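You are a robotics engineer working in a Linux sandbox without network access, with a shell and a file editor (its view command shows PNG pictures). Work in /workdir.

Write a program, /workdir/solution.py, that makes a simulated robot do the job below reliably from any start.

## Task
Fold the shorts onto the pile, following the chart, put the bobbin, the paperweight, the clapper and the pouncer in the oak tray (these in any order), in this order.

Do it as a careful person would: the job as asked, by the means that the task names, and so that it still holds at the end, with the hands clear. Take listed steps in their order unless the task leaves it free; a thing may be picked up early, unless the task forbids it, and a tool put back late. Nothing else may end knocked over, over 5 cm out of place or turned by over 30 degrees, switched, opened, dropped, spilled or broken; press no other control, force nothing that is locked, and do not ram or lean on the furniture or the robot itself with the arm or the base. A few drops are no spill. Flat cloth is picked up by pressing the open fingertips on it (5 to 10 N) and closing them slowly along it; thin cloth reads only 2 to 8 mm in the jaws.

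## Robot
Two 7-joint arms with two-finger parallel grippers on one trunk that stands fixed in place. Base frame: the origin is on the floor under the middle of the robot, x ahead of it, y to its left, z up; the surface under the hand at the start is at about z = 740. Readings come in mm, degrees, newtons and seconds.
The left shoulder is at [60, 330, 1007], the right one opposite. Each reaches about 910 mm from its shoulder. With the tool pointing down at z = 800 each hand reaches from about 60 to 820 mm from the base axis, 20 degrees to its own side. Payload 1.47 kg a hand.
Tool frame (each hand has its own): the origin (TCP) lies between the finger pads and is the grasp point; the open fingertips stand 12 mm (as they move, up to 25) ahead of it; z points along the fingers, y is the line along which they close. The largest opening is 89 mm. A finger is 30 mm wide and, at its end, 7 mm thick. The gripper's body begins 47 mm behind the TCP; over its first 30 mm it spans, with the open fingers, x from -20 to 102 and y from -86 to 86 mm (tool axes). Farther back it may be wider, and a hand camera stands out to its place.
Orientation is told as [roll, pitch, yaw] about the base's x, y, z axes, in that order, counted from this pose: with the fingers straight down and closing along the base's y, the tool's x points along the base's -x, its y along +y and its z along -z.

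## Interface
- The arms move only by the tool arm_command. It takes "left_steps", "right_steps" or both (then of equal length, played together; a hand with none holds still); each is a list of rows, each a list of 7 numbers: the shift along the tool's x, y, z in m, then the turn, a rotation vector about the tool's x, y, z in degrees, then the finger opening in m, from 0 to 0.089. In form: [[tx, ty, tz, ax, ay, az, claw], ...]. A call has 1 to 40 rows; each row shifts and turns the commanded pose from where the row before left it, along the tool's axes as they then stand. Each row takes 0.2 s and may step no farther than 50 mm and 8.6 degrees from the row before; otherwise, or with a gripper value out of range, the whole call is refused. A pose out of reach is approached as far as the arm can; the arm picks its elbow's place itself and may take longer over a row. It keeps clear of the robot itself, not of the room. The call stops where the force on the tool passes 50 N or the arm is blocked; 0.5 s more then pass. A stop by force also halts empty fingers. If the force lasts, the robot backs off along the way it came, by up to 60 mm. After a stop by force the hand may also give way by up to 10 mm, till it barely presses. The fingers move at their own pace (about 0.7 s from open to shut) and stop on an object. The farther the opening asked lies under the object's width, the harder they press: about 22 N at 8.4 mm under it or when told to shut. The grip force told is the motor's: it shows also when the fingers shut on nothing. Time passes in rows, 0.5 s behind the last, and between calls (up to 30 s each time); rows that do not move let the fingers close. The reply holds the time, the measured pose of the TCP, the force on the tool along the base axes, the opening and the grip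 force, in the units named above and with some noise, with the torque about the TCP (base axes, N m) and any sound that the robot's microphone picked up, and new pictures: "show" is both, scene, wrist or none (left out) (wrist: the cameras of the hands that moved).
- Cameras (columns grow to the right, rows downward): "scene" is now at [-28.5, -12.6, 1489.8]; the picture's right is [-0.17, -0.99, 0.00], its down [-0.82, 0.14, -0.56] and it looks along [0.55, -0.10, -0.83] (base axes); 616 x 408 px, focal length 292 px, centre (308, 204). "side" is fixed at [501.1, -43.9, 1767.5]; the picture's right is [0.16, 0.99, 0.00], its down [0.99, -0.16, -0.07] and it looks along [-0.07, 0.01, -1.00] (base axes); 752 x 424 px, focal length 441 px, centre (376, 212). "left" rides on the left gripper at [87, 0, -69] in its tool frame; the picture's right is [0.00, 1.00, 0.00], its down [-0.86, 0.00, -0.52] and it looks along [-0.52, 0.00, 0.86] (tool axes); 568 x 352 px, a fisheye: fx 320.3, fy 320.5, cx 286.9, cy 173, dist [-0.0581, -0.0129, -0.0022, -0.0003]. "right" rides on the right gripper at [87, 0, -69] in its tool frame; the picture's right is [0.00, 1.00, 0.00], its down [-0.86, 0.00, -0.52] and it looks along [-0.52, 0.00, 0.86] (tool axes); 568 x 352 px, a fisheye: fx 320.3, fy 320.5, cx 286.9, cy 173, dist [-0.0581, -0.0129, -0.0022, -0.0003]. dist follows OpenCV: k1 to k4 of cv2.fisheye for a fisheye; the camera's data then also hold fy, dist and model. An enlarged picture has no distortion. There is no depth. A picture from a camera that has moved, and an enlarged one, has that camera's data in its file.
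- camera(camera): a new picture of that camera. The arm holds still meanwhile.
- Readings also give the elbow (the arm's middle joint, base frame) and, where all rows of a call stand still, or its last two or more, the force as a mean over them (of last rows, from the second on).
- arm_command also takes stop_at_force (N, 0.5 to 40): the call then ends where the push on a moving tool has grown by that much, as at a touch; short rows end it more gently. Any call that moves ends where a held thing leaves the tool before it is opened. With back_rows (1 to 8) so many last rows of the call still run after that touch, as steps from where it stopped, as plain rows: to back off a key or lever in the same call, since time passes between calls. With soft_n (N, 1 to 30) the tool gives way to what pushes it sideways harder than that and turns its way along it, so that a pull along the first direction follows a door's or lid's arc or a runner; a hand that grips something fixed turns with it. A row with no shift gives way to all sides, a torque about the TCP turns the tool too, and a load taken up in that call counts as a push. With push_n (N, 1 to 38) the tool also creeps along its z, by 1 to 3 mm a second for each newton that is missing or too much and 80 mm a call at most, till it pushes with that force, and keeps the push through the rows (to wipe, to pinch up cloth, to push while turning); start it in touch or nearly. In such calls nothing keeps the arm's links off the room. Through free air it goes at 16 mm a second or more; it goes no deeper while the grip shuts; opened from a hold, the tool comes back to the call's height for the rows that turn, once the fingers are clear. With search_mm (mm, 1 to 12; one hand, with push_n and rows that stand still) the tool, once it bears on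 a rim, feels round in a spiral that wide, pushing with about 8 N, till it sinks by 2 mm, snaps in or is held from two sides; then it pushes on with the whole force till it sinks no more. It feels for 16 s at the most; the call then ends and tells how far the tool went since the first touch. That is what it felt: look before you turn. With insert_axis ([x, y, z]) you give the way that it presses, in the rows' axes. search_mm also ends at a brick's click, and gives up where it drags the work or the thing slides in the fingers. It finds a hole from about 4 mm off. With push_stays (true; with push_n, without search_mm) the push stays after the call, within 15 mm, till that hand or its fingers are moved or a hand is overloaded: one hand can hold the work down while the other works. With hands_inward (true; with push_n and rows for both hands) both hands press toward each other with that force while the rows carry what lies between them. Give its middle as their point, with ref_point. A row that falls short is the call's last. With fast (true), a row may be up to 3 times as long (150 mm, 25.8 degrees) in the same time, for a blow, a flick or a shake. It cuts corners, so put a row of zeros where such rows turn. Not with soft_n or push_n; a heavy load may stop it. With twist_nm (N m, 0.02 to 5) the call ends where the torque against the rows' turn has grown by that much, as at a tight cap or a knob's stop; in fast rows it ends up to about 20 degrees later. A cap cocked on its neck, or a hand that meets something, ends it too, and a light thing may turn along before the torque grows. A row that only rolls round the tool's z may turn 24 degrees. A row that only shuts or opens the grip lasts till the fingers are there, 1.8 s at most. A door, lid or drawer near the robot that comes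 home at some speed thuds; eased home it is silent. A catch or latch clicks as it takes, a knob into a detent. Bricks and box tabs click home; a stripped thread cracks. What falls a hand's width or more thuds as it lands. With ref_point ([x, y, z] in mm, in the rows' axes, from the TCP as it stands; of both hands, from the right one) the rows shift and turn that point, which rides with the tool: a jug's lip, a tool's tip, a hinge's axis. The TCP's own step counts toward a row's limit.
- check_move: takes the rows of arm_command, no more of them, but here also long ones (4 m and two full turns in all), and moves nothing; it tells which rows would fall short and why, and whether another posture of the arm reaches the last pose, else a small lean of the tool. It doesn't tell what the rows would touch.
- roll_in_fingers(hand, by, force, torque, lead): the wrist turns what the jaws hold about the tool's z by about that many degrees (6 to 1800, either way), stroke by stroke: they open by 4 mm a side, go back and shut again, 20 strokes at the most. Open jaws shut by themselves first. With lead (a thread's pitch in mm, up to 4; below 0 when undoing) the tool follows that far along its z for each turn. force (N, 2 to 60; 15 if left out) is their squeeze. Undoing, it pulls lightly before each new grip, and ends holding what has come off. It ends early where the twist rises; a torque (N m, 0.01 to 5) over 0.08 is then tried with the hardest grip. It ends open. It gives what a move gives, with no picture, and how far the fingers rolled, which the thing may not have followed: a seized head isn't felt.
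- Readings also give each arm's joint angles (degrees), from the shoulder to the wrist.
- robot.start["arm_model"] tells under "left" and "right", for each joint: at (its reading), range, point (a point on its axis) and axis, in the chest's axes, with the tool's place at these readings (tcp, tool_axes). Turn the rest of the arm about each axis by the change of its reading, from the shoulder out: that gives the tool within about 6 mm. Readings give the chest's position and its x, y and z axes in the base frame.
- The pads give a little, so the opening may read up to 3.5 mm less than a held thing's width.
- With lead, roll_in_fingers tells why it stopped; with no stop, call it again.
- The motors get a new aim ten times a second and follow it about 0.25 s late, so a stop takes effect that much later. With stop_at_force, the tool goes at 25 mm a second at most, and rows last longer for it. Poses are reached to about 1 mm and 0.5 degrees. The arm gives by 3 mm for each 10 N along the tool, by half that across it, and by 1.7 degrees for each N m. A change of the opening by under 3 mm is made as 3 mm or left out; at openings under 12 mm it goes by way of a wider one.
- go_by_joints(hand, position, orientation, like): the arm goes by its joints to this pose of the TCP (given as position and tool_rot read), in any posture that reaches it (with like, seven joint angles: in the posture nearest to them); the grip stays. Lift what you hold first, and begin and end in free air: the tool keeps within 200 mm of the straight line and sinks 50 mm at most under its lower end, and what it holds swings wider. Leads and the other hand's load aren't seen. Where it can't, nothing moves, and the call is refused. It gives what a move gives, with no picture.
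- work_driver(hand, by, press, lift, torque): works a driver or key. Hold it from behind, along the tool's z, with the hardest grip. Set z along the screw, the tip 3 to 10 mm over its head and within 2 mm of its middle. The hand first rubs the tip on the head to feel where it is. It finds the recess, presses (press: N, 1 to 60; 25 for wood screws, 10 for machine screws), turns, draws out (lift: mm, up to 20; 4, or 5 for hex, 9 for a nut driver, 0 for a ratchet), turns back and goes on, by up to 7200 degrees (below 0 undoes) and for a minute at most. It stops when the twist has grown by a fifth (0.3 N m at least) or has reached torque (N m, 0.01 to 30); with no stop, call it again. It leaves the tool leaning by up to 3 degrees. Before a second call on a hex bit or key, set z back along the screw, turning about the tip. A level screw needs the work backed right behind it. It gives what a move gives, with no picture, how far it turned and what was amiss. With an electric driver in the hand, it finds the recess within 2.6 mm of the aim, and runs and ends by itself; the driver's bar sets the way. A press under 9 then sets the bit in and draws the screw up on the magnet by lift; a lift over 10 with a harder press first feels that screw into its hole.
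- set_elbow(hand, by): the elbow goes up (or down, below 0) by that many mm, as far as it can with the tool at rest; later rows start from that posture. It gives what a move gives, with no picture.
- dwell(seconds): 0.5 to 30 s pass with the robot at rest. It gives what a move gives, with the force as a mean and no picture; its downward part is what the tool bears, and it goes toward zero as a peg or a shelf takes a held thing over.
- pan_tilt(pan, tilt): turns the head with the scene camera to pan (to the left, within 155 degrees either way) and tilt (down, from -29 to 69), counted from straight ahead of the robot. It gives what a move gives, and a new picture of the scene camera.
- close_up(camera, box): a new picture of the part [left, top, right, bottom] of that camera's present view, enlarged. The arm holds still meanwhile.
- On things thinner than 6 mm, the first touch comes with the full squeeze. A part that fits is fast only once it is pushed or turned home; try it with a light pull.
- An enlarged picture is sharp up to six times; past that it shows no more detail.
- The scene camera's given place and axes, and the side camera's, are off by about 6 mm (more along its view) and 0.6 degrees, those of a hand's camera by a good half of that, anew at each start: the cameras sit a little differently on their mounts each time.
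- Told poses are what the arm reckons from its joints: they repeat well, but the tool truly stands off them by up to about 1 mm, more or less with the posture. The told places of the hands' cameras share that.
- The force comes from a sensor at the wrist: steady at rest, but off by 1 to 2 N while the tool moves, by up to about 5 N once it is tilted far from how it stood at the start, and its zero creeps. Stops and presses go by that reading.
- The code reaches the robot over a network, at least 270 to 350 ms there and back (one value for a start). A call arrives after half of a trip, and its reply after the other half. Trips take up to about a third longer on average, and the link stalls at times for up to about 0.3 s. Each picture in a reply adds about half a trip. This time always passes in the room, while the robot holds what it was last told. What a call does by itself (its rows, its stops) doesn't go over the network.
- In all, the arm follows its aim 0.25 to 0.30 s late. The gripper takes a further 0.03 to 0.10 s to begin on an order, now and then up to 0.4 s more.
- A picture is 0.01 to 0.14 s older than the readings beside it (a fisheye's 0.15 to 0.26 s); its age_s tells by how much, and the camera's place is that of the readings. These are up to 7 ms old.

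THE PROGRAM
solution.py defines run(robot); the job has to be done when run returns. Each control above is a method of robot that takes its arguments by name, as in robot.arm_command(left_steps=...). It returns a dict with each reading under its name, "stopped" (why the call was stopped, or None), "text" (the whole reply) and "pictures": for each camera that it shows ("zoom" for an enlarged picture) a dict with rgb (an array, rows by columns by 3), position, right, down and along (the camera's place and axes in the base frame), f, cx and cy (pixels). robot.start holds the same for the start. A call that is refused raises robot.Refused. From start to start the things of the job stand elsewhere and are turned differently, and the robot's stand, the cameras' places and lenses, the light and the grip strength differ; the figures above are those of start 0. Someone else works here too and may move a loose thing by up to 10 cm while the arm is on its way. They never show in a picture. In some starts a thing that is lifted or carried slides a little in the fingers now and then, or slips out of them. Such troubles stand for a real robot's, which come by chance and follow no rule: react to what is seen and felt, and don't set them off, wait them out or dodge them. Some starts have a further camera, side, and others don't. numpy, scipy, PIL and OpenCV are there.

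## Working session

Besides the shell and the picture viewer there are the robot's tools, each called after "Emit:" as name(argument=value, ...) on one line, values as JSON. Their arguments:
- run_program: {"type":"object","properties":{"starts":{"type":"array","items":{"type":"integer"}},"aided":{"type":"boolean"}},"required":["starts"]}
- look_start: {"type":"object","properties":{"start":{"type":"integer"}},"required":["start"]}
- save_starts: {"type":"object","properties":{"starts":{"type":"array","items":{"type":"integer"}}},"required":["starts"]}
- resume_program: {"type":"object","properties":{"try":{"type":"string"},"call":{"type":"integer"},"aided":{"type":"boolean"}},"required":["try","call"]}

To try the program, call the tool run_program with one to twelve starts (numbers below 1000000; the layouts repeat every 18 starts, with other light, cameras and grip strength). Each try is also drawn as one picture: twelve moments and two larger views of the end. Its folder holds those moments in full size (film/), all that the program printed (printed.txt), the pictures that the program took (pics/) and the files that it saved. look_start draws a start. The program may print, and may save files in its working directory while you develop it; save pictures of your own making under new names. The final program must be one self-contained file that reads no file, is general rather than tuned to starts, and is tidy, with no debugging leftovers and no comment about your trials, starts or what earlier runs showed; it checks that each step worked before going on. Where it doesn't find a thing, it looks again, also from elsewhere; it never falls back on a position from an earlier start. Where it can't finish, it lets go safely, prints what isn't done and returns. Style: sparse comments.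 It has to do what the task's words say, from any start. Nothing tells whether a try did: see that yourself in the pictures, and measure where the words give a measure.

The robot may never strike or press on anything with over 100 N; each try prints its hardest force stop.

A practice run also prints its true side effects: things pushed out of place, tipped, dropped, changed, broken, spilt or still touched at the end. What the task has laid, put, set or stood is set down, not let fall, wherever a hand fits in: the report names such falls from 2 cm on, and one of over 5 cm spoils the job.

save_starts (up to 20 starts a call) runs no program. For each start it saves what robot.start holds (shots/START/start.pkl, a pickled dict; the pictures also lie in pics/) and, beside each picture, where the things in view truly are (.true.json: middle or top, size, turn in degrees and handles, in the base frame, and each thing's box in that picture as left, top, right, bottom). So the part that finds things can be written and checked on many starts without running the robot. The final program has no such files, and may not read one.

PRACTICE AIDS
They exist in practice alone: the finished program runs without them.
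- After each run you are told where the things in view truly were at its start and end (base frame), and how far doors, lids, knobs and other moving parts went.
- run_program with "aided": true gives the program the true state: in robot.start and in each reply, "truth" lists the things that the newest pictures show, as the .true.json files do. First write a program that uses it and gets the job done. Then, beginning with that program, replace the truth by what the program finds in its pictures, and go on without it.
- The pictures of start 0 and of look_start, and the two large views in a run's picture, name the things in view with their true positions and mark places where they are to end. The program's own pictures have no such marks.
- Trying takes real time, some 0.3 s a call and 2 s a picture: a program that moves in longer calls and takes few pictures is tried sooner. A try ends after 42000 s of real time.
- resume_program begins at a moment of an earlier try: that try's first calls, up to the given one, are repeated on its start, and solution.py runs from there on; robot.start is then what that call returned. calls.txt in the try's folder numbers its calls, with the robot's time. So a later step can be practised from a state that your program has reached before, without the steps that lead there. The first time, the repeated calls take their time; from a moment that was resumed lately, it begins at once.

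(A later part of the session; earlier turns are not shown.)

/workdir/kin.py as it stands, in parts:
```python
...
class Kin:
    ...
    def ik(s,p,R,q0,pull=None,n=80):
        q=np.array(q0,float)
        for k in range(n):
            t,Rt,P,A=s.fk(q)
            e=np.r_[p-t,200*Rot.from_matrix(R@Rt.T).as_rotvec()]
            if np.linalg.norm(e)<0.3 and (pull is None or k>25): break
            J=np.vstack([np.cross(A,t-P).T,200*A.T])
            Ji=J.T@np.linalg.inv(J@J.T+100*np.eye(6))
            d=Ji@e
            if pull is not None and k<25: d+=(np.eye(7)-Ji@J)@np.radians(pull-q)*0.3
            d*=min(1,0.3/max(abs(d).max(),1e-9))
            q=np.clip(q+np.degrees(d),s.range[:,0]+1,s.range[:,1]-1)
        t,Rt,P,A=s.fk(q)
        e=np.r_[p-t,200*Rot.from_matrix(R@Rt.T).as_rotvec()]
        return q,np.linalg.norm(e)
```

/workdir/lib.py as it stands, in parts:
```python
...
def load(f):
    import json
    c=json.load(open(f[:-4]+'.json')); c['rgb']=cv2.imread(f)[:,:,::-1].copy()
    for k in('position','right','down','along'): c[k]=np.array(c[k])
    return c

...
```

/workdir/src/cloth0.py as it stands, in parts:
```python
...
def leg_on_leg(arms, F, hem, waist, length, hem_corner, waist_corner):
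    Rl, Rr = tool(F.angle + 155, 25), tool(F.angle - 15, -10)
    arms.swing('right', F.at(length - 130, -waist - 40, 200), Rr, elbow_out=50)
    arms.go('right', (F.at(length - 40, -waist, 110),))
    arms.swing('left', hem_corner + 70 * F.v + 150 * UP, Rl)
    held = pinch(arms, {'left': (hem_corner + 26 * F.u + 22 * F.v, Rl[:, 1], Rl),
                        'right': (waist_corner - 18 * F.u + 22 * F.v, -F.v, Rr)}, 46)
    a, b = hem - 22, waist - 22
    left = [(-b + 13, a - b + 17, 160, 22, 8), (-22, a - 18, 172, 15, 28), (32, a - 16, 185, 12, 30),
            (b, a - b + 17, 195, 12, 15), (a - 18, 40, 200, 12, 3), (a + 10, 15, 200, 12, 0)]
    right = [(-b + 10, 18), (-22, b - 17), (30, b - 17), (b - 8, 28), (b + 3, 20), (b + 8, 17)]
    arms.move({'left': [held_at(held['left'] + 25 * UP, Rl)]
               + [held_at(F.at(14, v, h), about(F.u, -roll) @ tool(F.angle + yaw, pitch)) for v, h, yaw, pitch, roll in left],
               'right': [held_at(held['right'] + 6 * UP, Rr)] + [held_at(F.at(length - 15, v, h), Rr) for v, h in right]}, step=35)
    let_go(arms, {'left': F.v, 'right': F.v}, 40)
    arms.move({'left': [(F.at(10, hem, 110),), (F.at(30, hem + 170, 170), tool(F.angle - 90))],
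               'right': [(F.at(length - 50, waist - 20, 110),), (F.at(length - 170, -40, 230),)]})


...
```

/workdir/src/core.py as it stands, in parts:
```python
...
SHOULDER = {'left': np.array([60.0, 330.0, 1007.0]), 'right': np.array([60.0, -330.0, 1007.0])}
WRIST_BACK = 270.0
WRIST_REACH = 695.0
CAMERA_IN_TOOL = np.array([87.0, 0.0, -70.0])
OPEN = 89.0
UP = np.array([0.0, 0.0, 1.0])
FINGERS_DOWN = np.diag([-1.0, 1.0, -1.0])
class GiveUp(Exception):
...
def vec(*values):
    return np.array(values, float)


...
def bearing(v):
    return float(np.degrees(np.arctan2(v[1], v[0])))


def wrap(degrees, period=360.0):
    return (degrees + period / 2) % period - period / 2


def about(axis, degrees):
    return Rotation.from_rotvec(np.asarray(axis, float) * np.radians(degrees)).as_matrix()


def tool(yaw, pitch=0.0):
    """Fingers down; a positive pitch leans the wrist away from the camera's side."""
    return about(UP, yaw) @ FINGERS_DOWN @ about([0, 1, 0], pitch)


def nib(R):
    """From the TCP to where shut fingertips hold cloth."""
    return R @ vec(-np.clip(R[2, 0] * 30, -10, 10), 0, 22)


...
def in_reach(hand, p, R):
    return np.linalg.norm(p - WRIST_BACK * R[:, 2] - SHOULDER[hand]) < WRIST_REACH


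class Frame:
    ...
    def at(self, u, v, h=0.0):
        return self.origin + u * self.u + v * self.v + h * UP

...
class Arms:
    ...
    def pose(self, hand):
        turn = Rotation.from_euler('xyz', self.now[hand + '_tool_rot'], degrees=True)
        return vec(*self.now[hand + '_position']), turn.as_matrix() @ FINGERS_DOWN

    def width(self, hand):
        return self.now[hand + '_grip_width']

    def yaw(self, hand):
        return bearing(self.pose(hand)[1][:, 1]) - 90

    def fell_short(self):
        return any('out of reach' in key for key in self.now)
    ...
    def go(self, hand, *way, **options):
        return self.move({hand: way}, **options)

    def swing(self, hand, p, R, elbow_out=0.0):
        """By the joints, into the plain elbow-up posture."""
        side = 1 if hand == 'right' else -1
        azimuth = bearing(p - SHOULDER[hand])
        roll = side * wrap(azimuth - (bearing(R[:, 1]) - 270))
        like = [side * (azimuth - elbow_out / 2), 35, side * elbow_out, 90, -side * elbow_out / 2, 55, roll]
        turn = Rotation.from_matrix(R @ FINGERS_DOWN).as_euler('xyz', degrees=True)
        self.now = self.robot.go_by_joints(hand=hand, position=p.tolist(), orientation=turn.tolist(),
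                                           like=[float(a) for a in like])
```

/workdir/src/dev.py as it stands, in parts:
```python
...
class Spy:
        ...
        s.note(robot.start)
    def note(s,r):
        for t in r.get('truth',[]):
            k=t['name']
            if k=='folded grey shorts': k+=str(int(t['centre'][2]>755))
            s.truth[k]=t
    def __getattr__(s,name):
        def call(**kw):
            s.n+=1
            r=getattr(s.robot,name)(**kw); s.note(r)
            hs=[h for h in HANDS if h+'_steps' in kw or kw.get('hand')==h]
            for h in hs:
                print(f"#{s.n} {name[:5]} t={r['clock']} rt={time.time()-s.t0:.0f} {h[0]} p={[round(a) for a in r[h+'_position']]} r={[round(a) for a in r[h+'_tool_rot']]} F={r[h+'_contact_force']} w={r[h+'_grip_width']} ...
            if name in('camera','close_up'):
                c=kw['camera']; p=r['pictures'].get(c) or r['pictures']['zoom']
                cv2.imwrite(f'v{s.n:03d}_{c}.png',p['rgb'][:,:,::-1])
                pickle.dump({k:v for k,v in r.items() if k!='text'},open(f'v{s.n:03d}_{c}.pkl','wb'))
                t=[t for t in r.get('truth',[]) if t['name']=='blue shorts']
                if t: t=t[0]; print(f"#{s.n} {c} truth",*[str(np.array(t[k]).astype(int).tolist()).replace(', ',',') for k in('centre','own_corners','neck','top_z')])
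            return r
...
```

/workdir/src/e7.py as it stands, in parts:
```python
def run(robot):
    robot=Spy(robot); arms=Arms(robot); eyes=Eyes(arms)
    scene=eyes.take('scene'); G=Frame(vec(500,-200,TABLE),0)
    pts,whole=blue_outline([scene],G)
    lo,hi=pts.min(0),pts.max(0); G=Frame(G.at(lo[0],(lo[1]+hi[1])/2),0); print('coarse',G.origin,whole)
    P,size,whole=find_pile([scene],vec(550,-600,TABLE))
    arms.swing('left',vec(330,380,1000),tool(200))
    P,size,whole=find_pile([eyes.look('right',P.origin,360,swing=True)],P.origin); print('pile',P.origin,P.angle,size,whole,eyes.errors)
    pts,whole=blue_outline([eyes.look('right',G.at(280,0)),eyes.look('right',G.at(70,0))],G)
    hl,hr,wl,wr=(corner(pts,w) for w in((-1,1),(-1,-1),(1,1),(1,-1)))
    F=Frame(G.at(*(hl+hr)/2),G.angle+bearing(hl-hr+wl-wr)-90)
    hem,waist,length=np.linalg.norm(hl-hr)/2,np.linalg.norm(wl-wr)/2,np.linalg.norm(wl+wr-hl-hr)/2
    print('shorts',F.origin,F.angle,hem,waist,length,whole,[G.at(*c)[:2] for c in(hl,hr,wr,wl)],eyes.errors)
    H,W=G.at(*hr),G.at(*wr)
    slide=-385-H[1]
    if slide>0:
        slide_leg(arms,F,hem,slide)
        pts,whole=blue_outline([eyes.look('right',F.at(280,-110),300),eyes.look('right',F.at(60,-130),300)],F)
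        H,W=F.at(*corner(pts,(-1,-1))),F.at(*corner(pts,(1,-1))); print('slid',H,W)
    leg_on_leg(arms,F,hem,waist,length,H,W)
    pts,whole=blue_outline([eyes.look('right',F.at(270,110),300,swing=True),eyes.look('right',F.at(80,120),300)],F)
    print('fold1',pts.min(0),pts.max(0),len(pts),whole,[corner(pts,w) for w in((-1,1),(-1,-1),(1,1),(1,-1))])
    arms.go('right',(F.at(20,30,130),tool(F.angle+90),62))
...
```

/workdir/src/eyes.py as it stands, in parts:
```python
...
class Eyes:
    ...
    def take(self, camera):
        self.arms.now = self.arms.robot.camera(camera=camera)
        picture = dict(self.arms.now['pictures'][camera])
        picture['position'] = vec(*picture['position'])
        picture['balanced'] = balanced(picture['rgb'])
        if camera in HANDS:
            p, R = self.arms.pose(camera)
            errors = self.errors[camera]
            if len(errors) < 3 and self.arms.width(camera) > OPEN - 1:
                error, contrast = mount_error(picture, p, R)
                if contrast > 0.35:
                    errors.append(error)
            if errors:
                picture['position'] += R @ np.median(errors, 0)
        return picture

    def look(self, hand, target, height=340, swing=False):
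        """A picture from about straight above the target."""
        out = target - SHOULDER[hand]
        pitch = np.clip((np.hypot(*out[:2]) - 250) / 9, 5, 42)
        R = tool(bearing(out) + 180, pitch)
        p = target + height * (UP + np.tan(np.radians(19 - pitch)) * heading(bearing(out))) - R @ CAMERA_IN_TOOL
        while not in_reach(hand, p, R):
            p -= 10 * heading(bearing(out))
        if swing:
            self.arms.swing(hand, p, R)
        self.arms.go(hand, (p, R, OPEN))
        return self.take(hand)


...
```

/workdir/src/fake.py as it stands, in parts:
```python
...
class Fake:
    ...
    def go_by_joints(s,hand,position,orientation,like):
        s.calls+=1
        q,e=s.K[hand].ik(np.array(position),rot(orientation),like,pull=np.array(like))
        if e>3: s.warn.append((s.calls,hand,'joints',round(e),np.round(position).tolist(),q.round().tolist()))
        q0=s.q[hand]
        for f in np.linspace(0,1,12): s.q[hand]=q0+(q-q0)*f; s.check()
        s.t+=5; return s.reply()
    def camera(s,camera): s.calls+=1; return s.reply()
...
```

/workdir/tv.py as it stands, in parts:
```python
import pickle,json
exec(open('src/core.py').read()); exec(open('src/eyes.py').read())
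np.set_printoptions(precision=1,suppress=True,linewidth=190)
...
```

```bash
cd /workdir && python3 - <<'E'
s=open('src/cloth0.py').read()
s=s.replace("""    Rl, Rr = tool(F.angle + 155, 25), tool(F.angle - 15, -10)
    arms.swing('right', F.at(length - 130, -waist - 40, 200), Rr, elbow_out=50)
    arms.go('right', (F.at(length - 40, -waist, 110),))
    arms.swing('left', hem_corner + 70 * F.v + 150 * UP, Rl)
""","""    pitch = next((a for a in range(8, 30) if in_reach('left', hem_corner + 20 * F.u + 30 * UP, tool(F.angle + 155, a))), 30)
    Rl = tool(F.angle + 155, pitch)
    Rr = tool(min(F.angle - 15, bearing(waist_corner - SHOULDER['right']) - 12), -10)
    arms.swing('right', waist_corner - 40 * F.u + 10 * F.v + 125 * UP, Rr, elbow_out=55)
    arms.swing('left', hem_corner + 25 * F.u + 70 * F.v + 140 * UP, Rl)
""")
s=s.replace("(-b + 13, a - b + 17, 160, 22, 8), (-22, a - 18, 172, 15, 28), (32, a - 16, 185, 12, 30),","(-b + 13, a - b + 17, 160, 0.9 * pitch, 8), (-22, a - 18, 172, 0.6 * pitch, 28), (32, a - 16, 185, 0.5 * pitch, 30),")
s=s.replace("(b, a - b + 17, 195, 12, 15), (a - 18, 40, 200, 12, 3), (a + 10, 15, 200, 12, 0)]","(b, a - b + 17, 195, 10, 15), (a - 18, 40, 200, 10, 3), (a + 10, 15, 200, 10, 0)]")
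s=s.replace("tool(F.angle + yaw, pitch)) for v, h, yaw, pitch, roll in left]","tool(F.angle + yaw, lean)) for v, h, yaw, lean, roll in left]")
open('src/cloth0.py','w').write(s)
s=open('src/core.py').read()
s=s.replace("WRIST_REACH = 695.0","WRIST_REACH = 700.0")
open('src/core.py','w').write(s)
s=open('src/eyes.py').read()
s=s.replace("""        if swing:
            self.arms.swing(hand, p, R)
        self.arms.go(hand, (p, R, OPEN))
""","""        if swing or not self.arms.go(hand, (p, R, OPEN)):
            self.arms.swing(hand, p, R)
        if self.arms.width(hand) < OPEN - 1:
            self.arms.go(hand, (p, R, OPEN))
""")
open('src/eyes.py','w').write(s)
s=open('src/e7.py').read()
s=s.replace("slide=-385-H[1]","slide=max(100,-385-H[1])")
open('src/e7.py','w').write(s)
s=open('kin.py').read()
s=s.replace("(pull is None or k>25)","(pull is None or k>40)").replace("if pull is not None and k<25","if pull is not None and k<40")
open('kin.py','w').write(s)
E
cat src/core.py src/eyes.py src/cloth0.py src/dev.py src/e7.py > solution.py; time python3 tf.py; python3 tf.py 1 | cut -c1-150
```

```text
0 [ 303. -200.] t 112 calls 52 gap 152 29 J7 159 []
1 [ 253. -250.] t 110 calls 52 gap 132 18 J7 167 []
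2 [ 403. -250.] t 111 calls 52 gap 137 20 J7 155 []
3 [ 253. -250.] t 111 calls 52 gap 132 18 J7 167 []
4 [ 403. -250.] t 113 calls 52 gap 137 20 J7 152 []
5 [ 253. -200.] t 111 calls 52 gap 152 29 J7 163 []
6 [ 303. -100.] t 112 calls 52 gap 152 29 J7 157 []
7 [ 403. -250.] t 112 calls 52 gap 137 20 J7 151 []
8 [ 353. -250.] t 111 calls 52 gap 152 29 J7 156 []
9 [ 403. -250.] t 111 calls 52 gap 137 20 J7 149 [(51, 'right', 7, 21, [539.0, -804.0, 1071.0], [-42.0, 56.0, -21.0, 17.0, 18.0, 107.0, -58.0])]
10 [ 253. -250.] t 111 calls 52 gap 132 18 J7 167 []
11 [ 353. -250.] t 111 calls 52 gap 152 29 J7 157 []
12 [ 303. -150.] t 112 calls 52 gap 152 29 J7 152 []
13 [ 253. -150.] t 112 calls 52 gap 152 29 J7 153 []
14 [ 353. -250.] t 111 calls 52 gap 152 29 J7 156 []
15 [ 303. -300.] t 111 calls 52 gap 150 20 J7 167 []
16 [ 303. -250.] t 111 calls 52 gap 152 29 J7 164 []
17 [ 403. -250.] t 111 calls 52 gap 137 20 J7 154 []
1 [ 253. -250.] t 110 calls 52 gap 132 18 J7 167 []
coarse [ 253. -250.  740.] True
#2 go_by t=5 rt=0 l p=[330,380,1000] r=[0,0,-160] F=[0,0,0] w=89.0 g=0 q=[-10,-40,0,146,0,74,9]  
#3 go_by t=10 rt=0 r p=[385,-574,1028] r=[0,29,143] F=[0,0,0] w=89.0 g=0 q=[-36,-34,0,149,0,36,0]  
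pile [ 470. -638.  771.] 15 [219. 242.] True {'left': [], 'right': []}
#5 arm_c t=12.5 rt=0 r p=[447,-265,979] r=[0,26,-170] F=[0,0,0] w=89.0 g=0 q=[-3,-33,13,154,13,33,-9]  
#7 arm_c t=14.0 rt=0 r p=[327,-249,1003] r=[0,5,-163] F=[0,0,0] w=89.0 g=0 q=[0,-46,12,148,10,71,-10]  
shorts [ 253. -250.  740.] 0.0 240.0 147.0 364.0 True [array([253., -10.]), array([ 253., -490.]), array([ 617., -397.]), array([ 617., -103.])] {'lef
#9 arm_c t=18.3 rt=0 r p=[303,-410,764] r=[0,0,90] F=[0,0,0] w=56.0 g=0 q=[-41,-13,28,171,18,21,59]  
#10 arm_c t=19.6 rt=0 r p=[303,-410,764] r=[0,0,90] F=[0,0,0] w=56.0 g=0 q=[-41,-13,28,171,18,21,59]  
#11 arm_c t=21.9 rt=0 r p=[303,-305,819] r=[0,0,90] F=[0,0,0] w=56.0 g=0 q=[-22,-35,35,171,29,43,75]  
#12 arm_c t=25.2 rt=0 r p=[453,-355,940] r=[0,25,176] F=[0,0,0] w=89.0 g=0 q=[-11,-28,8,157,8,25,-6]  
#14 arm_c t=26.9 rt=0 r p=[307,-379,963] r=[0,5,169] F=[0,0,0] w=89.0 g=0 q=[-16,-51,4,158,4,67,-4]  
slid [ 235. -381.  740.] [ 617. -397.  740.]
#16 go_by t=31.9 rt=0 r p=[577,-387,865] r=[0,-10,-19] F=[0,0,0] w=89.0 g=0 q=[-49,15,45,123,-22,37,-150]  
#17 go_by t=36.9 rt=0 l p=[260,-311,880] r=[0,13,155] F=[0,0,0] w=89.0 g=0 q=[79,38,-4,80,-8,53,55]  
#18 arm_c t=39.0 rt=0 l p=[253,-380,768] r=[0,13,155] F=[0,0,0] w=46.0 g=0 q=[79,64,-4,52,-7,55,57]  
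#18 arm_c t=39.0 rt=0 r p=[600,-398,768] r=[0,-10,-19] F=[0,0,0] w=46.0 g=0 q=[-39,31,32,118,-38,29,-140]  
#19 arm_c t=41.7 rt=0 l p=[262,-360,768] r=[0,13,155] F=[0,0,0] w=3 g=0 q=[79,58,-4,63,-8,50,56]  
#19 arm_c t=41.7 rt=0 r p=[600,-375,768] r=[0,-10,-19] F=[0,0,0] w=3 g=0 q=[-37,31,32,118,-39,29,-137]  
#20 arm_c t=46.4 rt=0 l p=[268,-22,778] r=[0,10,-160] F=[0,0,0] w=3 g=0 q=[71,9,-9,142,-18,28,98]  
#20 arm_c t=46.4 rt=0 r p=[603,-117,780] r=[0,-10,-19] F=[0,0,0] w=3 g=0 q=[-8,38,35,106,-43,41,-108]  
#21 arm_c t=48.3 rt=0 l p=[268,-14,823] r=[0,10,-160] F=[0,0,0] w=40.0 g=0 q=[71,1,-8,142,-16,35,95]  
#21 arm_c t=48.3 rt=0 r p=[603,-110,825] r=[0,-10,-19] F=[0,0,0] w=40.0 g=0 q=[-10,34,39,105,-39,46,-111]  
#22 arm_c t=51.4 rt=0 l p=[283,160,910] r=[0,0,-90] F=[0,0,0] w=40.0 g=0 q=[52,-36,-14,157,-10,58,135]  
#22 arm_c t=51.4 rt=0 r p=[447,-290,970] r=[0,-10,-19] F=[0,0,0] w=40.0 g=0 q=[-31,-27,35,140,15,53,-166]  
#23 go_by t=56.4 rt=0 r p=[439,-174,938] r=[0,28,-158] F=[0,0,0] w=40.0 g=0 q=[22,-25,0,157,0,19,0]  
#24 arm_c t=57.5 rt=0 r p=[439,-174,938] r=[0,28,-158] F=[0,0,0] w=89.0 g=0 q=[22,-25,0,157,0,19,0]  
#26 arm_c t=59.0 rt=0 r p=[313,-145,956] r=[0,10,-144] F=[0,0,0] w=89.0 g=0 q=[31,-39,3,155,3,54,-2]  
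fold1 [0. 0.] [364. 240.] 72181 True [array([  0., 240.]), array([-0. , 25.8]), array([364., 147.]), array([364.,   0.])]
#28 arm_c t=63.1 rt=0 r p=[273,-220,870] r=[0,0,90] F=[0,0,0] w=62.0 g=0 q=[2,-45,27,167,23,57,98]  
#29 arm_c t=65.8 rt=0 l p=[267,-40,763] r=[0,0,-90] F=[0,0,0] w=62.0 g=0 q=[65,14,-4,138,2,27,148]  
#29 arm_c t=65.8 rt=0 r p=[267,-192,763] r=[0,0,90] F=[0,0,0] w=62.0 g=0 q=[0,-16,41,172,29,22,104]  
#30 arm_c t=68.9 rt=0 l p=[298,-40,763] r=[0,0,-90] F=[0,0,0] w=3 g=0 q=[62,16,-5,135,3,28,144]  
#30 arm_c t=68.9 rt=0 r p=[298,-192,763] r=[0,0,90] F=[0,0,0] w=3 g=0 q=[-7,-10,42,167,20,21,105]  
#31 arm_c t=72.4 rt=0 l p=[515,-40,796] r=[0,0,-90] F=[0,0,0] w=3 g=0 q=[47,34,-10,98,7,47,124]  
#31 arm_c t=72.4 rt=0 r p=[515,-192,796] r=[0,0,90] F=[0,0,0] w=3 g=0 q=[-16,19,33,126,-17,37,119]  
#32 arm_c t=74.3 rt=1 l p=[523,-40,841] r=[0,0,-90] F=[0,0,0] w=50.0 g=0 q=[47,31,-10,95,6,53,124]  
#32 arm_c t=74.3 rt=1 r p=[523,-192,841] r=[0,0,90] F=[0,0,0] w=50.0 g=0 q=[-18,15,36,123,-12,44,115]  
#33 arm_c t=77.8 rt=1 l p=[330,380,950] r=[0,0,-90] F=[0,0,0] w=50.0 g=0 q=[27,-46,-32,152,-24,71,102]  
#33 arm_c t=77.8 rt=1 r p=[358,-250,960] r=[0,0,130] F=[0,0,0] w=50.0 g=0 q=[-10,-34,21,146,13,66,52]  
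#34 arm_c t=80.7 rt=1 r p=[417,-169,960] r=[0,25,-156] F=[0,0,0] w=89.0 g=0 q=[13,-31,11,155,11,30,-8]  
fold2 [140.  10.] [364. 240.] [246.2 113.9] 46247 True
edge [140.  99.]
#36 arm_c t=83.4 rt=1 r p=[403,-136,870] r=[0,0,-90] F=[0,0,0] w=60.0 g=0 q=[25,-6,4,141,0,45,-61]  
#37 arm_c t=85.3 rt=1 r p=[403,-136,763] r=[0,0,-90] F=[0,0,0] w=60.0 g=0 q=[25,9,3,144,-1,25,-59]  
#38 arm_c t=88.4 rt=1 r p=[433,-136,763] r=[0,0,-90] F=[0,0,0] w=3 g=0 q=[24,13,3,139,-1,27,-61]  
#39 arm_c t=91.5 rt=1 r p=[443,-166,1028] r=[0,0,-90] F=[0,0,0] w=3 g=0 q=[21,-11,1,119,0,72,-67]  
#41 arm_c t=98.0 rt=1 r p=[611,-585,1028] r=[0,0,105] F=[0,0,0] w=3 g=0 q=[-13,28,-16,70,7,82,45]  
#43 arm_c t=100.7 rt=1 r p=[480,-620,908] r=[0,0,105] F=[0,0,0] w=3 g=0 q=[-15,11,-20,113,4,55,36]  
#45 arm_c t=102.8 rt=1 r p=[383,-646,817] r=[0,0,105] F=[0,0,0] w=3 g=0 q=[-20,11,-23,131,7,38,25]  
#47 arm_c t=104.7 rt=1 r p=[364,-651,862] r=[0,0,105] F=[0,0,0] w=52.0 g=0 q=[-21,3,-25,131,2,45,26]  
#48 arm_c t=106.4 rt=1 r p=[364,-666,941] r=[0,0,135] F=[0,0,0] w=52.0 g=0 q=[-21,-1,-25,122,0,58,-2]  
#49 arm_c t=108.1 rt=1 r p=[388,-576,1008] r=[0,29,143] F=[0,0,0] w=89.0 g=0 q=[-21,-33,-14,150,-15,33,11]  
laid [ 28.6 346.4] [280.5 607.2] (array([166.6, 486.5]), -14.999992370605469, array([224., 230.])) True
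#51 arm_c t=110.4 rt=1 r p=[351,-773,1071] r=[0,0,-170] F=[0,0,0] w=89.0 g=0 q=[-13,15,-51,86,12,83,-75]  

real	0m13.383s
user	0m13.412s
sys	0m0.150s
```

Emit:
run_program(starts=[1,2], aided=true)

```text
start 1: the program crashed; ended at 9 s after 4 calls; force stops 0; side effects: none; picture: runs/010_start1/film.png
truly, at the start (base frame, mm): blue shorts middle [434.0, -250.0, 743.0], its own corners (two of the hem, then the upper outer ends) [[253.0, -10.0, 748.0], [253.0, -490.0, 748.0], [617.0, -398.0, 748.0], [616.0, -105.0, 752.0]], the middle of its top edge [617.0, -250.0, 742.0], 100% lying open; bobbin middle [446.0, 242.0, 760.0], turned -55.0 degrees; hem tray top [539.0, 93.0, 744.0], turned -95.0 degrees; paperweight middle [258.0, 30.0, 758.0], turned -90.0 degrees; clapper middle [298.0, 309.0, 756.0], turned 156.0 degrees; pouncer middle [391.0, 156.0, 753.0], turned -107.0 degrees; oak tray middle [539.0, 93.0, 752.0], turned -95.0 degrees; folding chart middle [767.0, -268.0, 873.0], turned -78.0 degrees
truly, at the end (base frame, mm): blue shorts middle [434.0, -250.0, 743.0], its own corners (two of the hem, then the upper outer ends) [[253.0, -10.0, 748.0], [253.0, -490.0, 748.0], [617.0, -398.0, 748.0], [616.0, -105.0, 752.0]], the middle of its top edge [617.0, -250.0, 742.0], 100% lying open; bobbin middle [446.0, 242.0, 760.0], turned -55.0 degrees; hem tray top [539.0, 93.0, 744.0], turned -95.0 degrees; paperweight middle [258.0, 30.0, 758.0], turned -90.0 degrees; clapper middle [298.0, 309.0, 756.0], turned 156.0 degrees; pouncer middle [391.0, 156.0, 753.0], turned -107.0 degrees; folded grey shorts middle [472.0, -652.0, 763.0], turned -73.0 degrees; folded grey shorts middle [464.0, -644.0, 747.0], turned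 -76.0 degrees; oak tray middle [539.0, 93.0, 752.0], turned -95.0 degrees
#1 scene truth [434,-250,743] [[253,-10,748],[253,-490,748],[617,-398,748],[616,-105,752]] [617,-250,742] 759
coarse [ 246.  -258.5  740. ] True
#2 go_by t=4.1 rt=9 l p=[496,308,1033] r=[-7,7,59] F=[0.1,0.0,0.1] w=89.0 g=0.0 q=[78,-32,-65,116,-21,73,-100] stopped (left hand): the arm was blocked; the commanded pose is now the measured one 
#3 go_by t=7.9 rt=17 r p=[378,-574,1028] r=[0,28,142] F=[0.1,0.0,-0.1] w=89.0 g=0.1 q=[-36,-35,0,148,0,38,0]  
#4 right truth [434,-250,743] [[253,-10,748],[253,-490,748],[617,-398,748],[616,-105,752]] [617,-250,742] 759
Traceback (most recent call last):
  File "solution.py", line 443, in run
    P,size,whole=find_pile([eyes.look('right',P.origin,360,swing=True)],P.origin); print('pile',P.origin,P.angle,size,whole,eyes.errors)
                            ~~~~~~~~~^^^^^^^^^^^^^^^^^^^^^^^^^^^^^^^^^
  File "solution.py", line 278, in look
    return self.take(hand)
           ~~~~~~~~~^^^^^^
  File "solution.py", line 256, in take
    p, R = self.arms.pose(camera)
           ~~~~~~~~~~~~~~^^^^^^^^
  File "solution.py", line 81, in pose
    turn = Rotation.from_euler('xyz', self.now[hand + '_tool_rot'], degrees=True)
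                                      ~~~~~~~~^^^^^^^^^^^^^^^^^^^^
KeyError: 'right_tool_rot'

start 2: the program crashed; ended at 10 s after 4 calls; force stops 0; side effects: none; picture: runs/010_start2/film.png
truly, at the start (base frame, mm): blue shorts middle [584.0, -250.0, 743.0], its own corners (two of the hem, then the upper outer ends) [[403.0, -10.0, 748.0], [403.0, -490.0, 748.0], [767.0, -397.0, 748.0], [766.0, -105.0, 752.0]], the middle of its top edge [767.0, -250.0, 742.0], 100% lying open; bobbin middle [426.0, 171.0, 760.0], turned 2.0 degrees; hem tray top [678.0, 69.0, 744.0], turned -83.0 degrees; paperweight middle [584.0, 249.0, 758.0], turned 89.0 degrees; clapper middle [453.0, 265.0, 756.0], turned 145.0 degrees; pouncer middle [501.0, 56.0, 753.0], turned 24.0 degrees; oak tray middle [678.0, 69.0, 752.0], turned -83.0 degrees
truly, at the end (base frame, mm): blue shorts middle [584.0, -250.0, 743.0], its own corners (two of the hem, then the upper outer ends) [[403.0, -10.0, 748.0], [403.0, -490.0, 748.0], [767.0, -397.0, 748.0], [766.0, -105.0, 752.0]], the middle of its top edge [767.0, -250.0, 742.0], 100% lying open; bobbin middle [426.0, 171.0, 760.0], turned 2.0 degrees; hem tray top [678.0, 69.0, 744.0], turned -83.0 degrees; paperweight middle [584.0, 249.0, 758.0], turned 89.0 degrees; clapper middle [453.0, 265.0, 756.0], turned 145.0 degrees; pouncer middle [501.0, 56.0, 753.0], turned 24.0 degrees; folded grey shorts middle [594.0, -663.0, 763.0], turned -87.0 degrees; folded grey shorts middle [591.0, -665.0, 747.0], turned -89.0 degrees
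#1 scene truth [584,-250,743] [[403,-10,748],[403,-490,748],[767,-397,748],[766,-105,752]] [767,-250,742] 759
coarse [ 391.  -257.5  740. ] True
#2 go_by t=5.2 rt=10 l p=[329,380,1000] r=[0,0,-160] F=[0.1,-0.1,-0.1] w=88.9 g=0.1 q=[-10,-41,0,146,0,74,9]  
#3 go_by t=8.9 rt=17 r p=[443,-569,1021] r=[0,40,148] F=[0.2,0.0,-0.1] w=88.9 g=0.2 q=[-30,-28,-1,152,-2,15,1]  
#4 right truth [584,-250,743] [[403,-10,748],[403,-490,748],[767,-397,748],[766,-105,752]] [767,-250,742] 759
Traceback (most recent call last):
  File "solution.py", line 443, in run
    P,size,whole=find_pile([eyes.look('right',P.origin,360,swing=True)],P.origin); print('pile',P.origin,P.angle,size,whole,eyes.errors)
                            ~~~~~~~~~^^^^^^^^^^^^^^^^^^^^^^^^^^^^^^^^^
  File "solution.py", line 278, in look
    return self.take(hand)
           ~~~~~~~~~^^^^^^
  File "solution.py", line 256, in take
    p, R = self.arms.pose(camera)
           ~~~~~~~~~~~~~~^^^^^^^^
  File "solution.py", line 81, in pose
    turn = Rotation.from_euler('xyz', self.now[hand + '_tool_rot'], degrees=True)
                                      ~~~~~~~~^^^^^^^^^^^^^^^^^^^^
KeyError: 'right_tool_rot'
```

```bash
cd /workdir && ls runs
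```

```text
002_start0
003_start0
004_start6
005_start2
006_start6
007_start6
008_start2
009_start2
010_start1
010_start2
```

```bash
cd /workdir && python3 - <<'E'
import pickle,numpy as np
for n in range(18):
    s=pickle.load(open(f'shots/{n}/start.pkl','rb'))
    print(n,*[(h[0],np.round(s[h+'_position']).astype(int).tolist(),np.round(s[h+'_joint angles']).astype(int).tolist(),np.round(s[h+'_elbow']).astype(int).tolist()) for h in('left','right')])
print(s['arm_model']['left']['range'])
r=pickle.load(open('runs/010_start1/v004_right.pkl','rb')); print(r.keys())
E
cat runs/010_start1/calls.txt
```

```text
0 ('l', [403, 227, 1044], [37, -25, -16, 127, -7, 77, -157], [8, 387, 1294]) ('r', [603, -243, 989], [-50, 46, 86, 92, -46, 86, -142], [238, -460, 1207])
1 ('l', [574, 254, 976], [122, -33, -98, 102, -34, 75, -148], [192, 442, 1249]) ('r', [432, -166, 1016], [83, -23, -51, 122, -19, 74, -140], [90, -420, 1289])
2 ('l', [419, 196, 1010], [38, -19, -16, 128, -5, 70, -155], [32, 370, 1301]) ('r', [428, -177, 1025], [82, -26, -50, 122, -20, 76, -140], [86, -433, 1285])
3 ('l', [452, 201, 1054], [69, -19, -44, 116, -13, 78, -150], [73, 397, 1297]) ('r', [417, -201, 1030], [80, -32, -48, 125, -24, 79, -139], [77, -460, 1274])
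4 ('l', [433, 230, 1084], [60, -23, -36, 116, -14, 84, -152], [48, 411, 1293]) ('r', [426, -180, 1049], [83, -28, -49, 119, -21, 80, -139], [88, -439, 1283])
5 ('l', [391, 247, 1045], [81, -46, -46, 128, -32, 88, -134], [68, 519, 1237]) ('r', [455, -82, 996], [26, -2, 6, 114, 0, 68, -148], [97, -306, 1301])
6 ('l', [416, 430, 1035], [-40, -23, 20, 127, 8, 75, 157], [19, 273, 1296]) ('r', [463, 0, 1024], [29, 8, 11, 98, -2, 74, -140], [137, -275, 1289])
7 ('l', [404, 225, 1083], [52, -26, -27, 120, -12, 84, -151], [24, 415, 1290]) ('r', [437, -152, 1026], [83, -20, -50, 119, -16, 74, -141], [92, -403, 1294])
8 ('l', [467, 259, 1006], [86, -32, -62, 122, -29, 76, -145], [96, 469, 1268]) ('r', [437, -154, 1008], [83, -20, -51, 122, -16, 71, -141], [93, -404, 1293])
9 ('l', [412, 210, 1063], [66, -28, -37, 121, -16, 82, -145], [48, 434, 1286]) ('r', [414, -206, 1064], [80, -33, -46, 120, -23, 84, -139], [75, -462, 1273])
10 ('l', [430, 173, 1058], [39, -16, -14, 118, -4, 78, -153], [45, 359, 1303]) ('r', [432, -167, 1040], [83, -24, -50, 119, -18, 78, -140], [89, -421, 1289])
11 ('l', [396, 239, 1051], [36, -27, -17, 127, -8, 78, -157], [-2, 393, 1291]) ('r', [420, -194, 1023], [81, -30, -49, 125, -23, 77, -139], [80, -452, 1278])
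12 ('l', [412, 364, 1028], [66, -48, -51, 128, -35, 87, -152], [20, 524, 1229]) ('r', [385, -70, 1072], [37, -12, 2, 113, 0, 80, -142], [51, -335, 1304])
13 ('l', [460, 446, 977], [-67, -16, 47, 126, 13, 65, 153], [78, 274, 1299]) ('r', [387, -62, 1058], [38, -11, 1, 114, 0, 77, -141], [56, -331, 1305])
14 ('l', [424, 186, 1010], [39, -17, -15, 127, -5, 70, -154], [39, 364, 1302]) ('r', [421, -193, 1044], [82, -30, -49, 122, -23, 80, -138], [83, -452, 1277])
15 ('l', [501, 239, 1004], [32, -5, -19, 116, -2, 69, -167], [88, 333, 1303]) ('r', [416, -203, 1067], [80, -32, -46, 119, -22, 85, -139], [77, -458, 1275])
16 ('l', [430, 170, 999], [39, -14, -14, 126, -4, 68, -153], [50, 354, 1304]) ('r', [429, -176, 1067], [84, -26, -49, 116, -20, 82, -139], [89, -432, 1285])
17 ('l', [422, 190, 1055], [39, -18, -15, 120, -5, 77, -154], [34, 368, 1301]) ('r', [370, -128, 1076], [61, -23, -22, 120, -9, 82, -138], [43, -402, 1295])
[[-175.0, 175.0], [-116.0, 118.0], [-175.0, 175.0], [-3.0, 181.0], [-175.0, 175.0], [-95.0, 178.0], [-175.0, 175.0]]
dict_keys(['stopped', 'taken', 'truth', 'pictures'])
1 0.2 s camera
2 4.1 s go_by_joints
3 7.9 s go_by_joints
4 8.3 s camera
```

View /workdir/runs/010_start1/film.png

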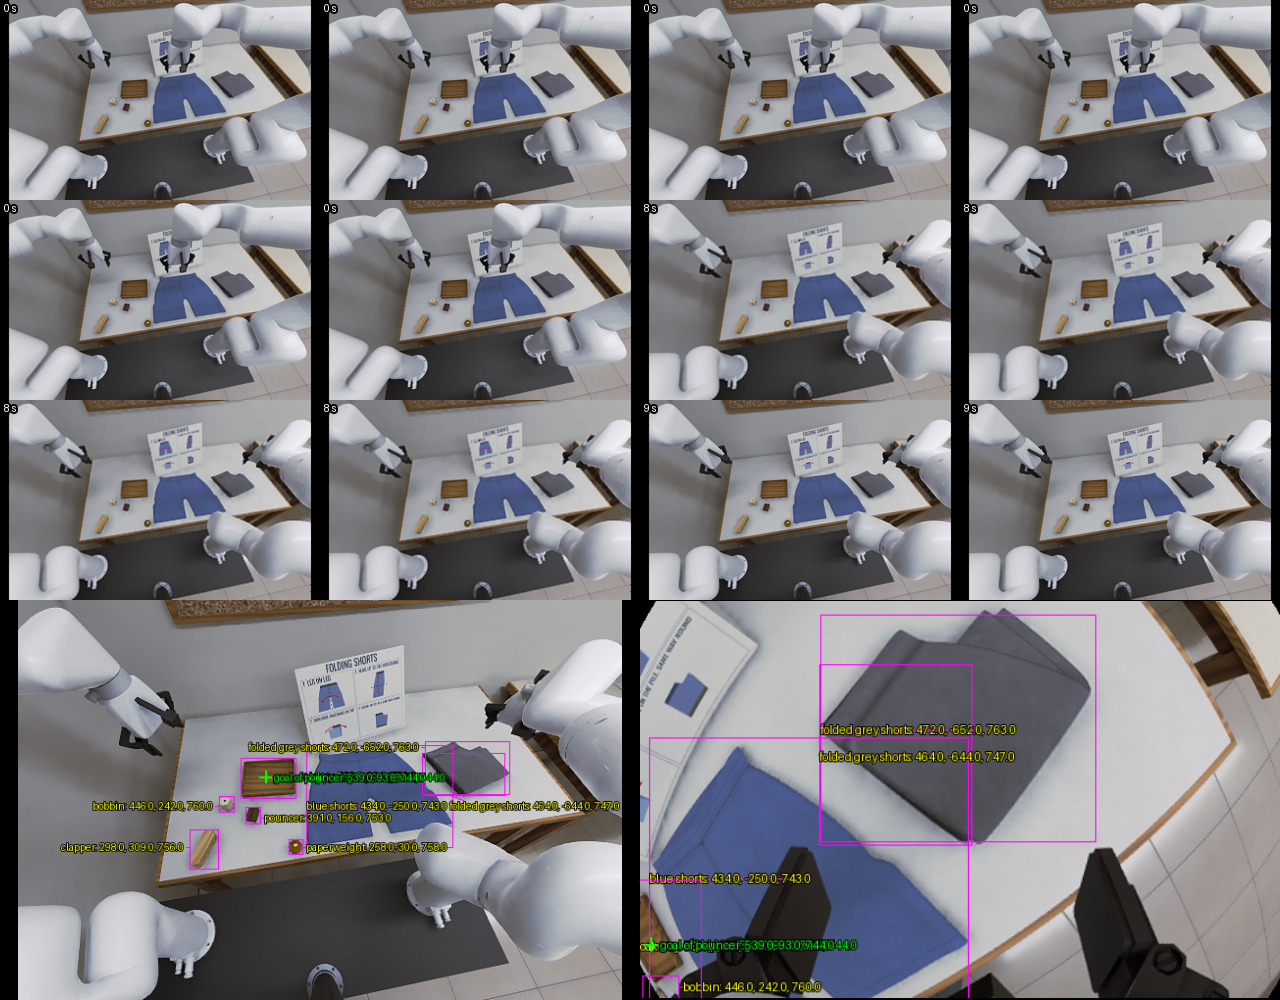

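```bash
cd /workdir && python3 - <<'E'
s=open('src/core.py').read()
a=s.index("    def swing(")
s=s[:a]+'''    def travel(self, hand, p, R, claw=None):
        """Straight through free air, turning the way that keeps the last joint in its range."""
        side = SIDE[hand]
        start, S = self.pose(hand)
        wanted = -side * (wrist_roll(hand, p, R) - self.now[hand + '_joint angles'][6]) \\
            + wrap(bearing(p - SHOULDER[hand]) - bearing(start - SHOULDER[hand]))
        turn = wanted + wrap(yaw_of(R) - yaw_of(S) - wanted)
        lean = Rotation.from_matrix((about(UP, turn) @ S).T @ R).as_rotvec(degrees=True)
        way = [(start + f * (p - start), about(UP, f * turn) @ S @ about(lean, f), claw) for f in (1 / 3, 2 / 3, 1)]
        if not self.go(hand, *way, turn=8.5):
            self.swing(hand, p, R)

    def swing(self, hand, p, R, elbow_out=0.0):
        """By the joints, into the plain elbow-up posture."""
        side = SIDE[hand]
        azimuth = bearing(p - SHOULDER[hand])
        like = [side * azimuth - elbow_out / 2 * side, 35, side * elbow_out, 90, -side * elbow_out / 2, 55, wrist_roll(hand, p, R)]
        turn = Rotation.from_matrix(R @ FINGERS_DOWN).as_euler('xyz', degrees=True)
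        for _ in range(3):
            self.now = self.robot.go_by_joints(hand=hand, position=p.tolist(), orientation=turn.tolist(),
                                               like=[float(a) for a in like])
            if not self.now['stopped']:
                return
        raise GiveUp(f'the {hand} arm is blocked')
'''
s=s.replace('''    def yaw(self, hand):
        return bearing(self.pose(hand)[1][:, 1]) - 90

''','')
s=s.replace('''def nib(R):''','''def yaw_of(R):
    return bearing(R[:, 1]) - 90


def wrist_roll(hand, p, R):
    """About where the last joint stands at this pose; 0 with the camera away from the shoulder."""
    return SIDE[hand] * wrap(bearing(p - SHOULDER[hand]) - yaw_of(R) + 180)


def nib(R):''')
s=s.replace("WRIST_BACK =","SIDE = {'left': -1, 'right': 1}\nWRIST_BACK =")
open('src/core.py','w').write(s)
s=open('src/eyes.py').read()
s=s.replace("""        self.arms.now = self.arms.robot.camera(camera=camera)
        picture = dict(self.arms.now['pictures'][camera])
""","""        picture = dict(self.arms.robot.camera(camera=camera)['pictures'][camera])
""")
s=s.replace("""        if swing or not self.arms.go(hand, (p, R, OPEN)):
            self.arms.swing(hand, p, R)
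        if self.arms.width(hand) < OPEN - 1:
            self.arms.go(hand, (p, R, OPEN))
""","""        if swing:
            self.arms.swing(hand, p, R)
        if not swing or self.arms.width(hand) < OPEN - 1:
            self.arms.travel(hand, p, R, OPEN)
""")
open('src/eyes.py','w').write(s)
s=open('src/e7.py').read()
s=s.replace("arms.swing('left',vec(330,380,1000),tool(200))","arms.travel('left',vec(400,330,1020),tool(140))")
open('src/e7.py','w').write(s)
s=open('src/dev.py').read()
s=s.replace("pickle.dump({k:v for k,v in r.items() if k!='text'}","pickle.dump({**s.last,**{k:v for k,v in r.items() if k!='text'}}")
s=s.replace("    def note(s,r):\n","    def note(s,r):\n        if 'left_position' in r: s.last={k:v for k,v in r.items() if k not in('text','pictures','truth')}\n")
open('src/dev.py','w').write(s)
E
cat src/core.py src/eyes.py src/cloth0.py src/dev.py src/e7.py > solution.py; time python3 tf.py
```

```text
0 [ 303. -200.] t 112 calls 52 gap 152 29 J7 159 []
1 [ 253. -250.] t 112 calls 52 gap 132 18 J7 167 []
2 [ 403. -250.] t 112 calls 52 gap 137 20 J7 149 []
3 [ 253. -250.] t 113 calls 52 gap 132 18 J7 167 []
4 [ 403. -250.] t 113 calls 52 gap 137 20 J7 149 []
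5 [ 253. -200.] t 112 calls 52 gap 152 29 J7 163 []
6 [ 303. -100.] t 114 calls 52 gap 152 29 J7 150 []
7 [ 403. -250.] t 113 calls 52 gap 137 20 J7 149 []
8 [ 353. -250.] t 112 calls 52 gap 152 29 J7 156 []
9 [ 403. -250.] t 111 calls 52 gap 137 20 J7 149 [(51, 'right', 7, 20, [539.0, -804.0, 1071.0], [133.0, -56.0, -161.0, 17.0, -17.0, 107.0, -51.0])]
10 [ 253. -250.] t 112 calls 52 gap 132 18 J7 167 []
11 [ 353. -250.] t 112 calls 52 gap 152 29 J7 156 []
12 [ 303. -150.] t 113 calls 52 gap 152 29 J7 150 []
13 [ 253. -150.] t 115 calls 52 gap 152 29 J7 153 []
14 [ 353. -250.] t 112 calls 52 gap 152 29 J7 156 []
15 [ 303. -300.] t 112 calls 52 gap 150 20 J7 166 []
16 [ 303. -250.] t 112 calls 52 gap 152 29 J7 164 []
17 [ 403. -250.] t 112 calls 52 gap 137 20 J7 149 []
real	0m13.769s
user	0m13.807s
sys	0m0.136s
```

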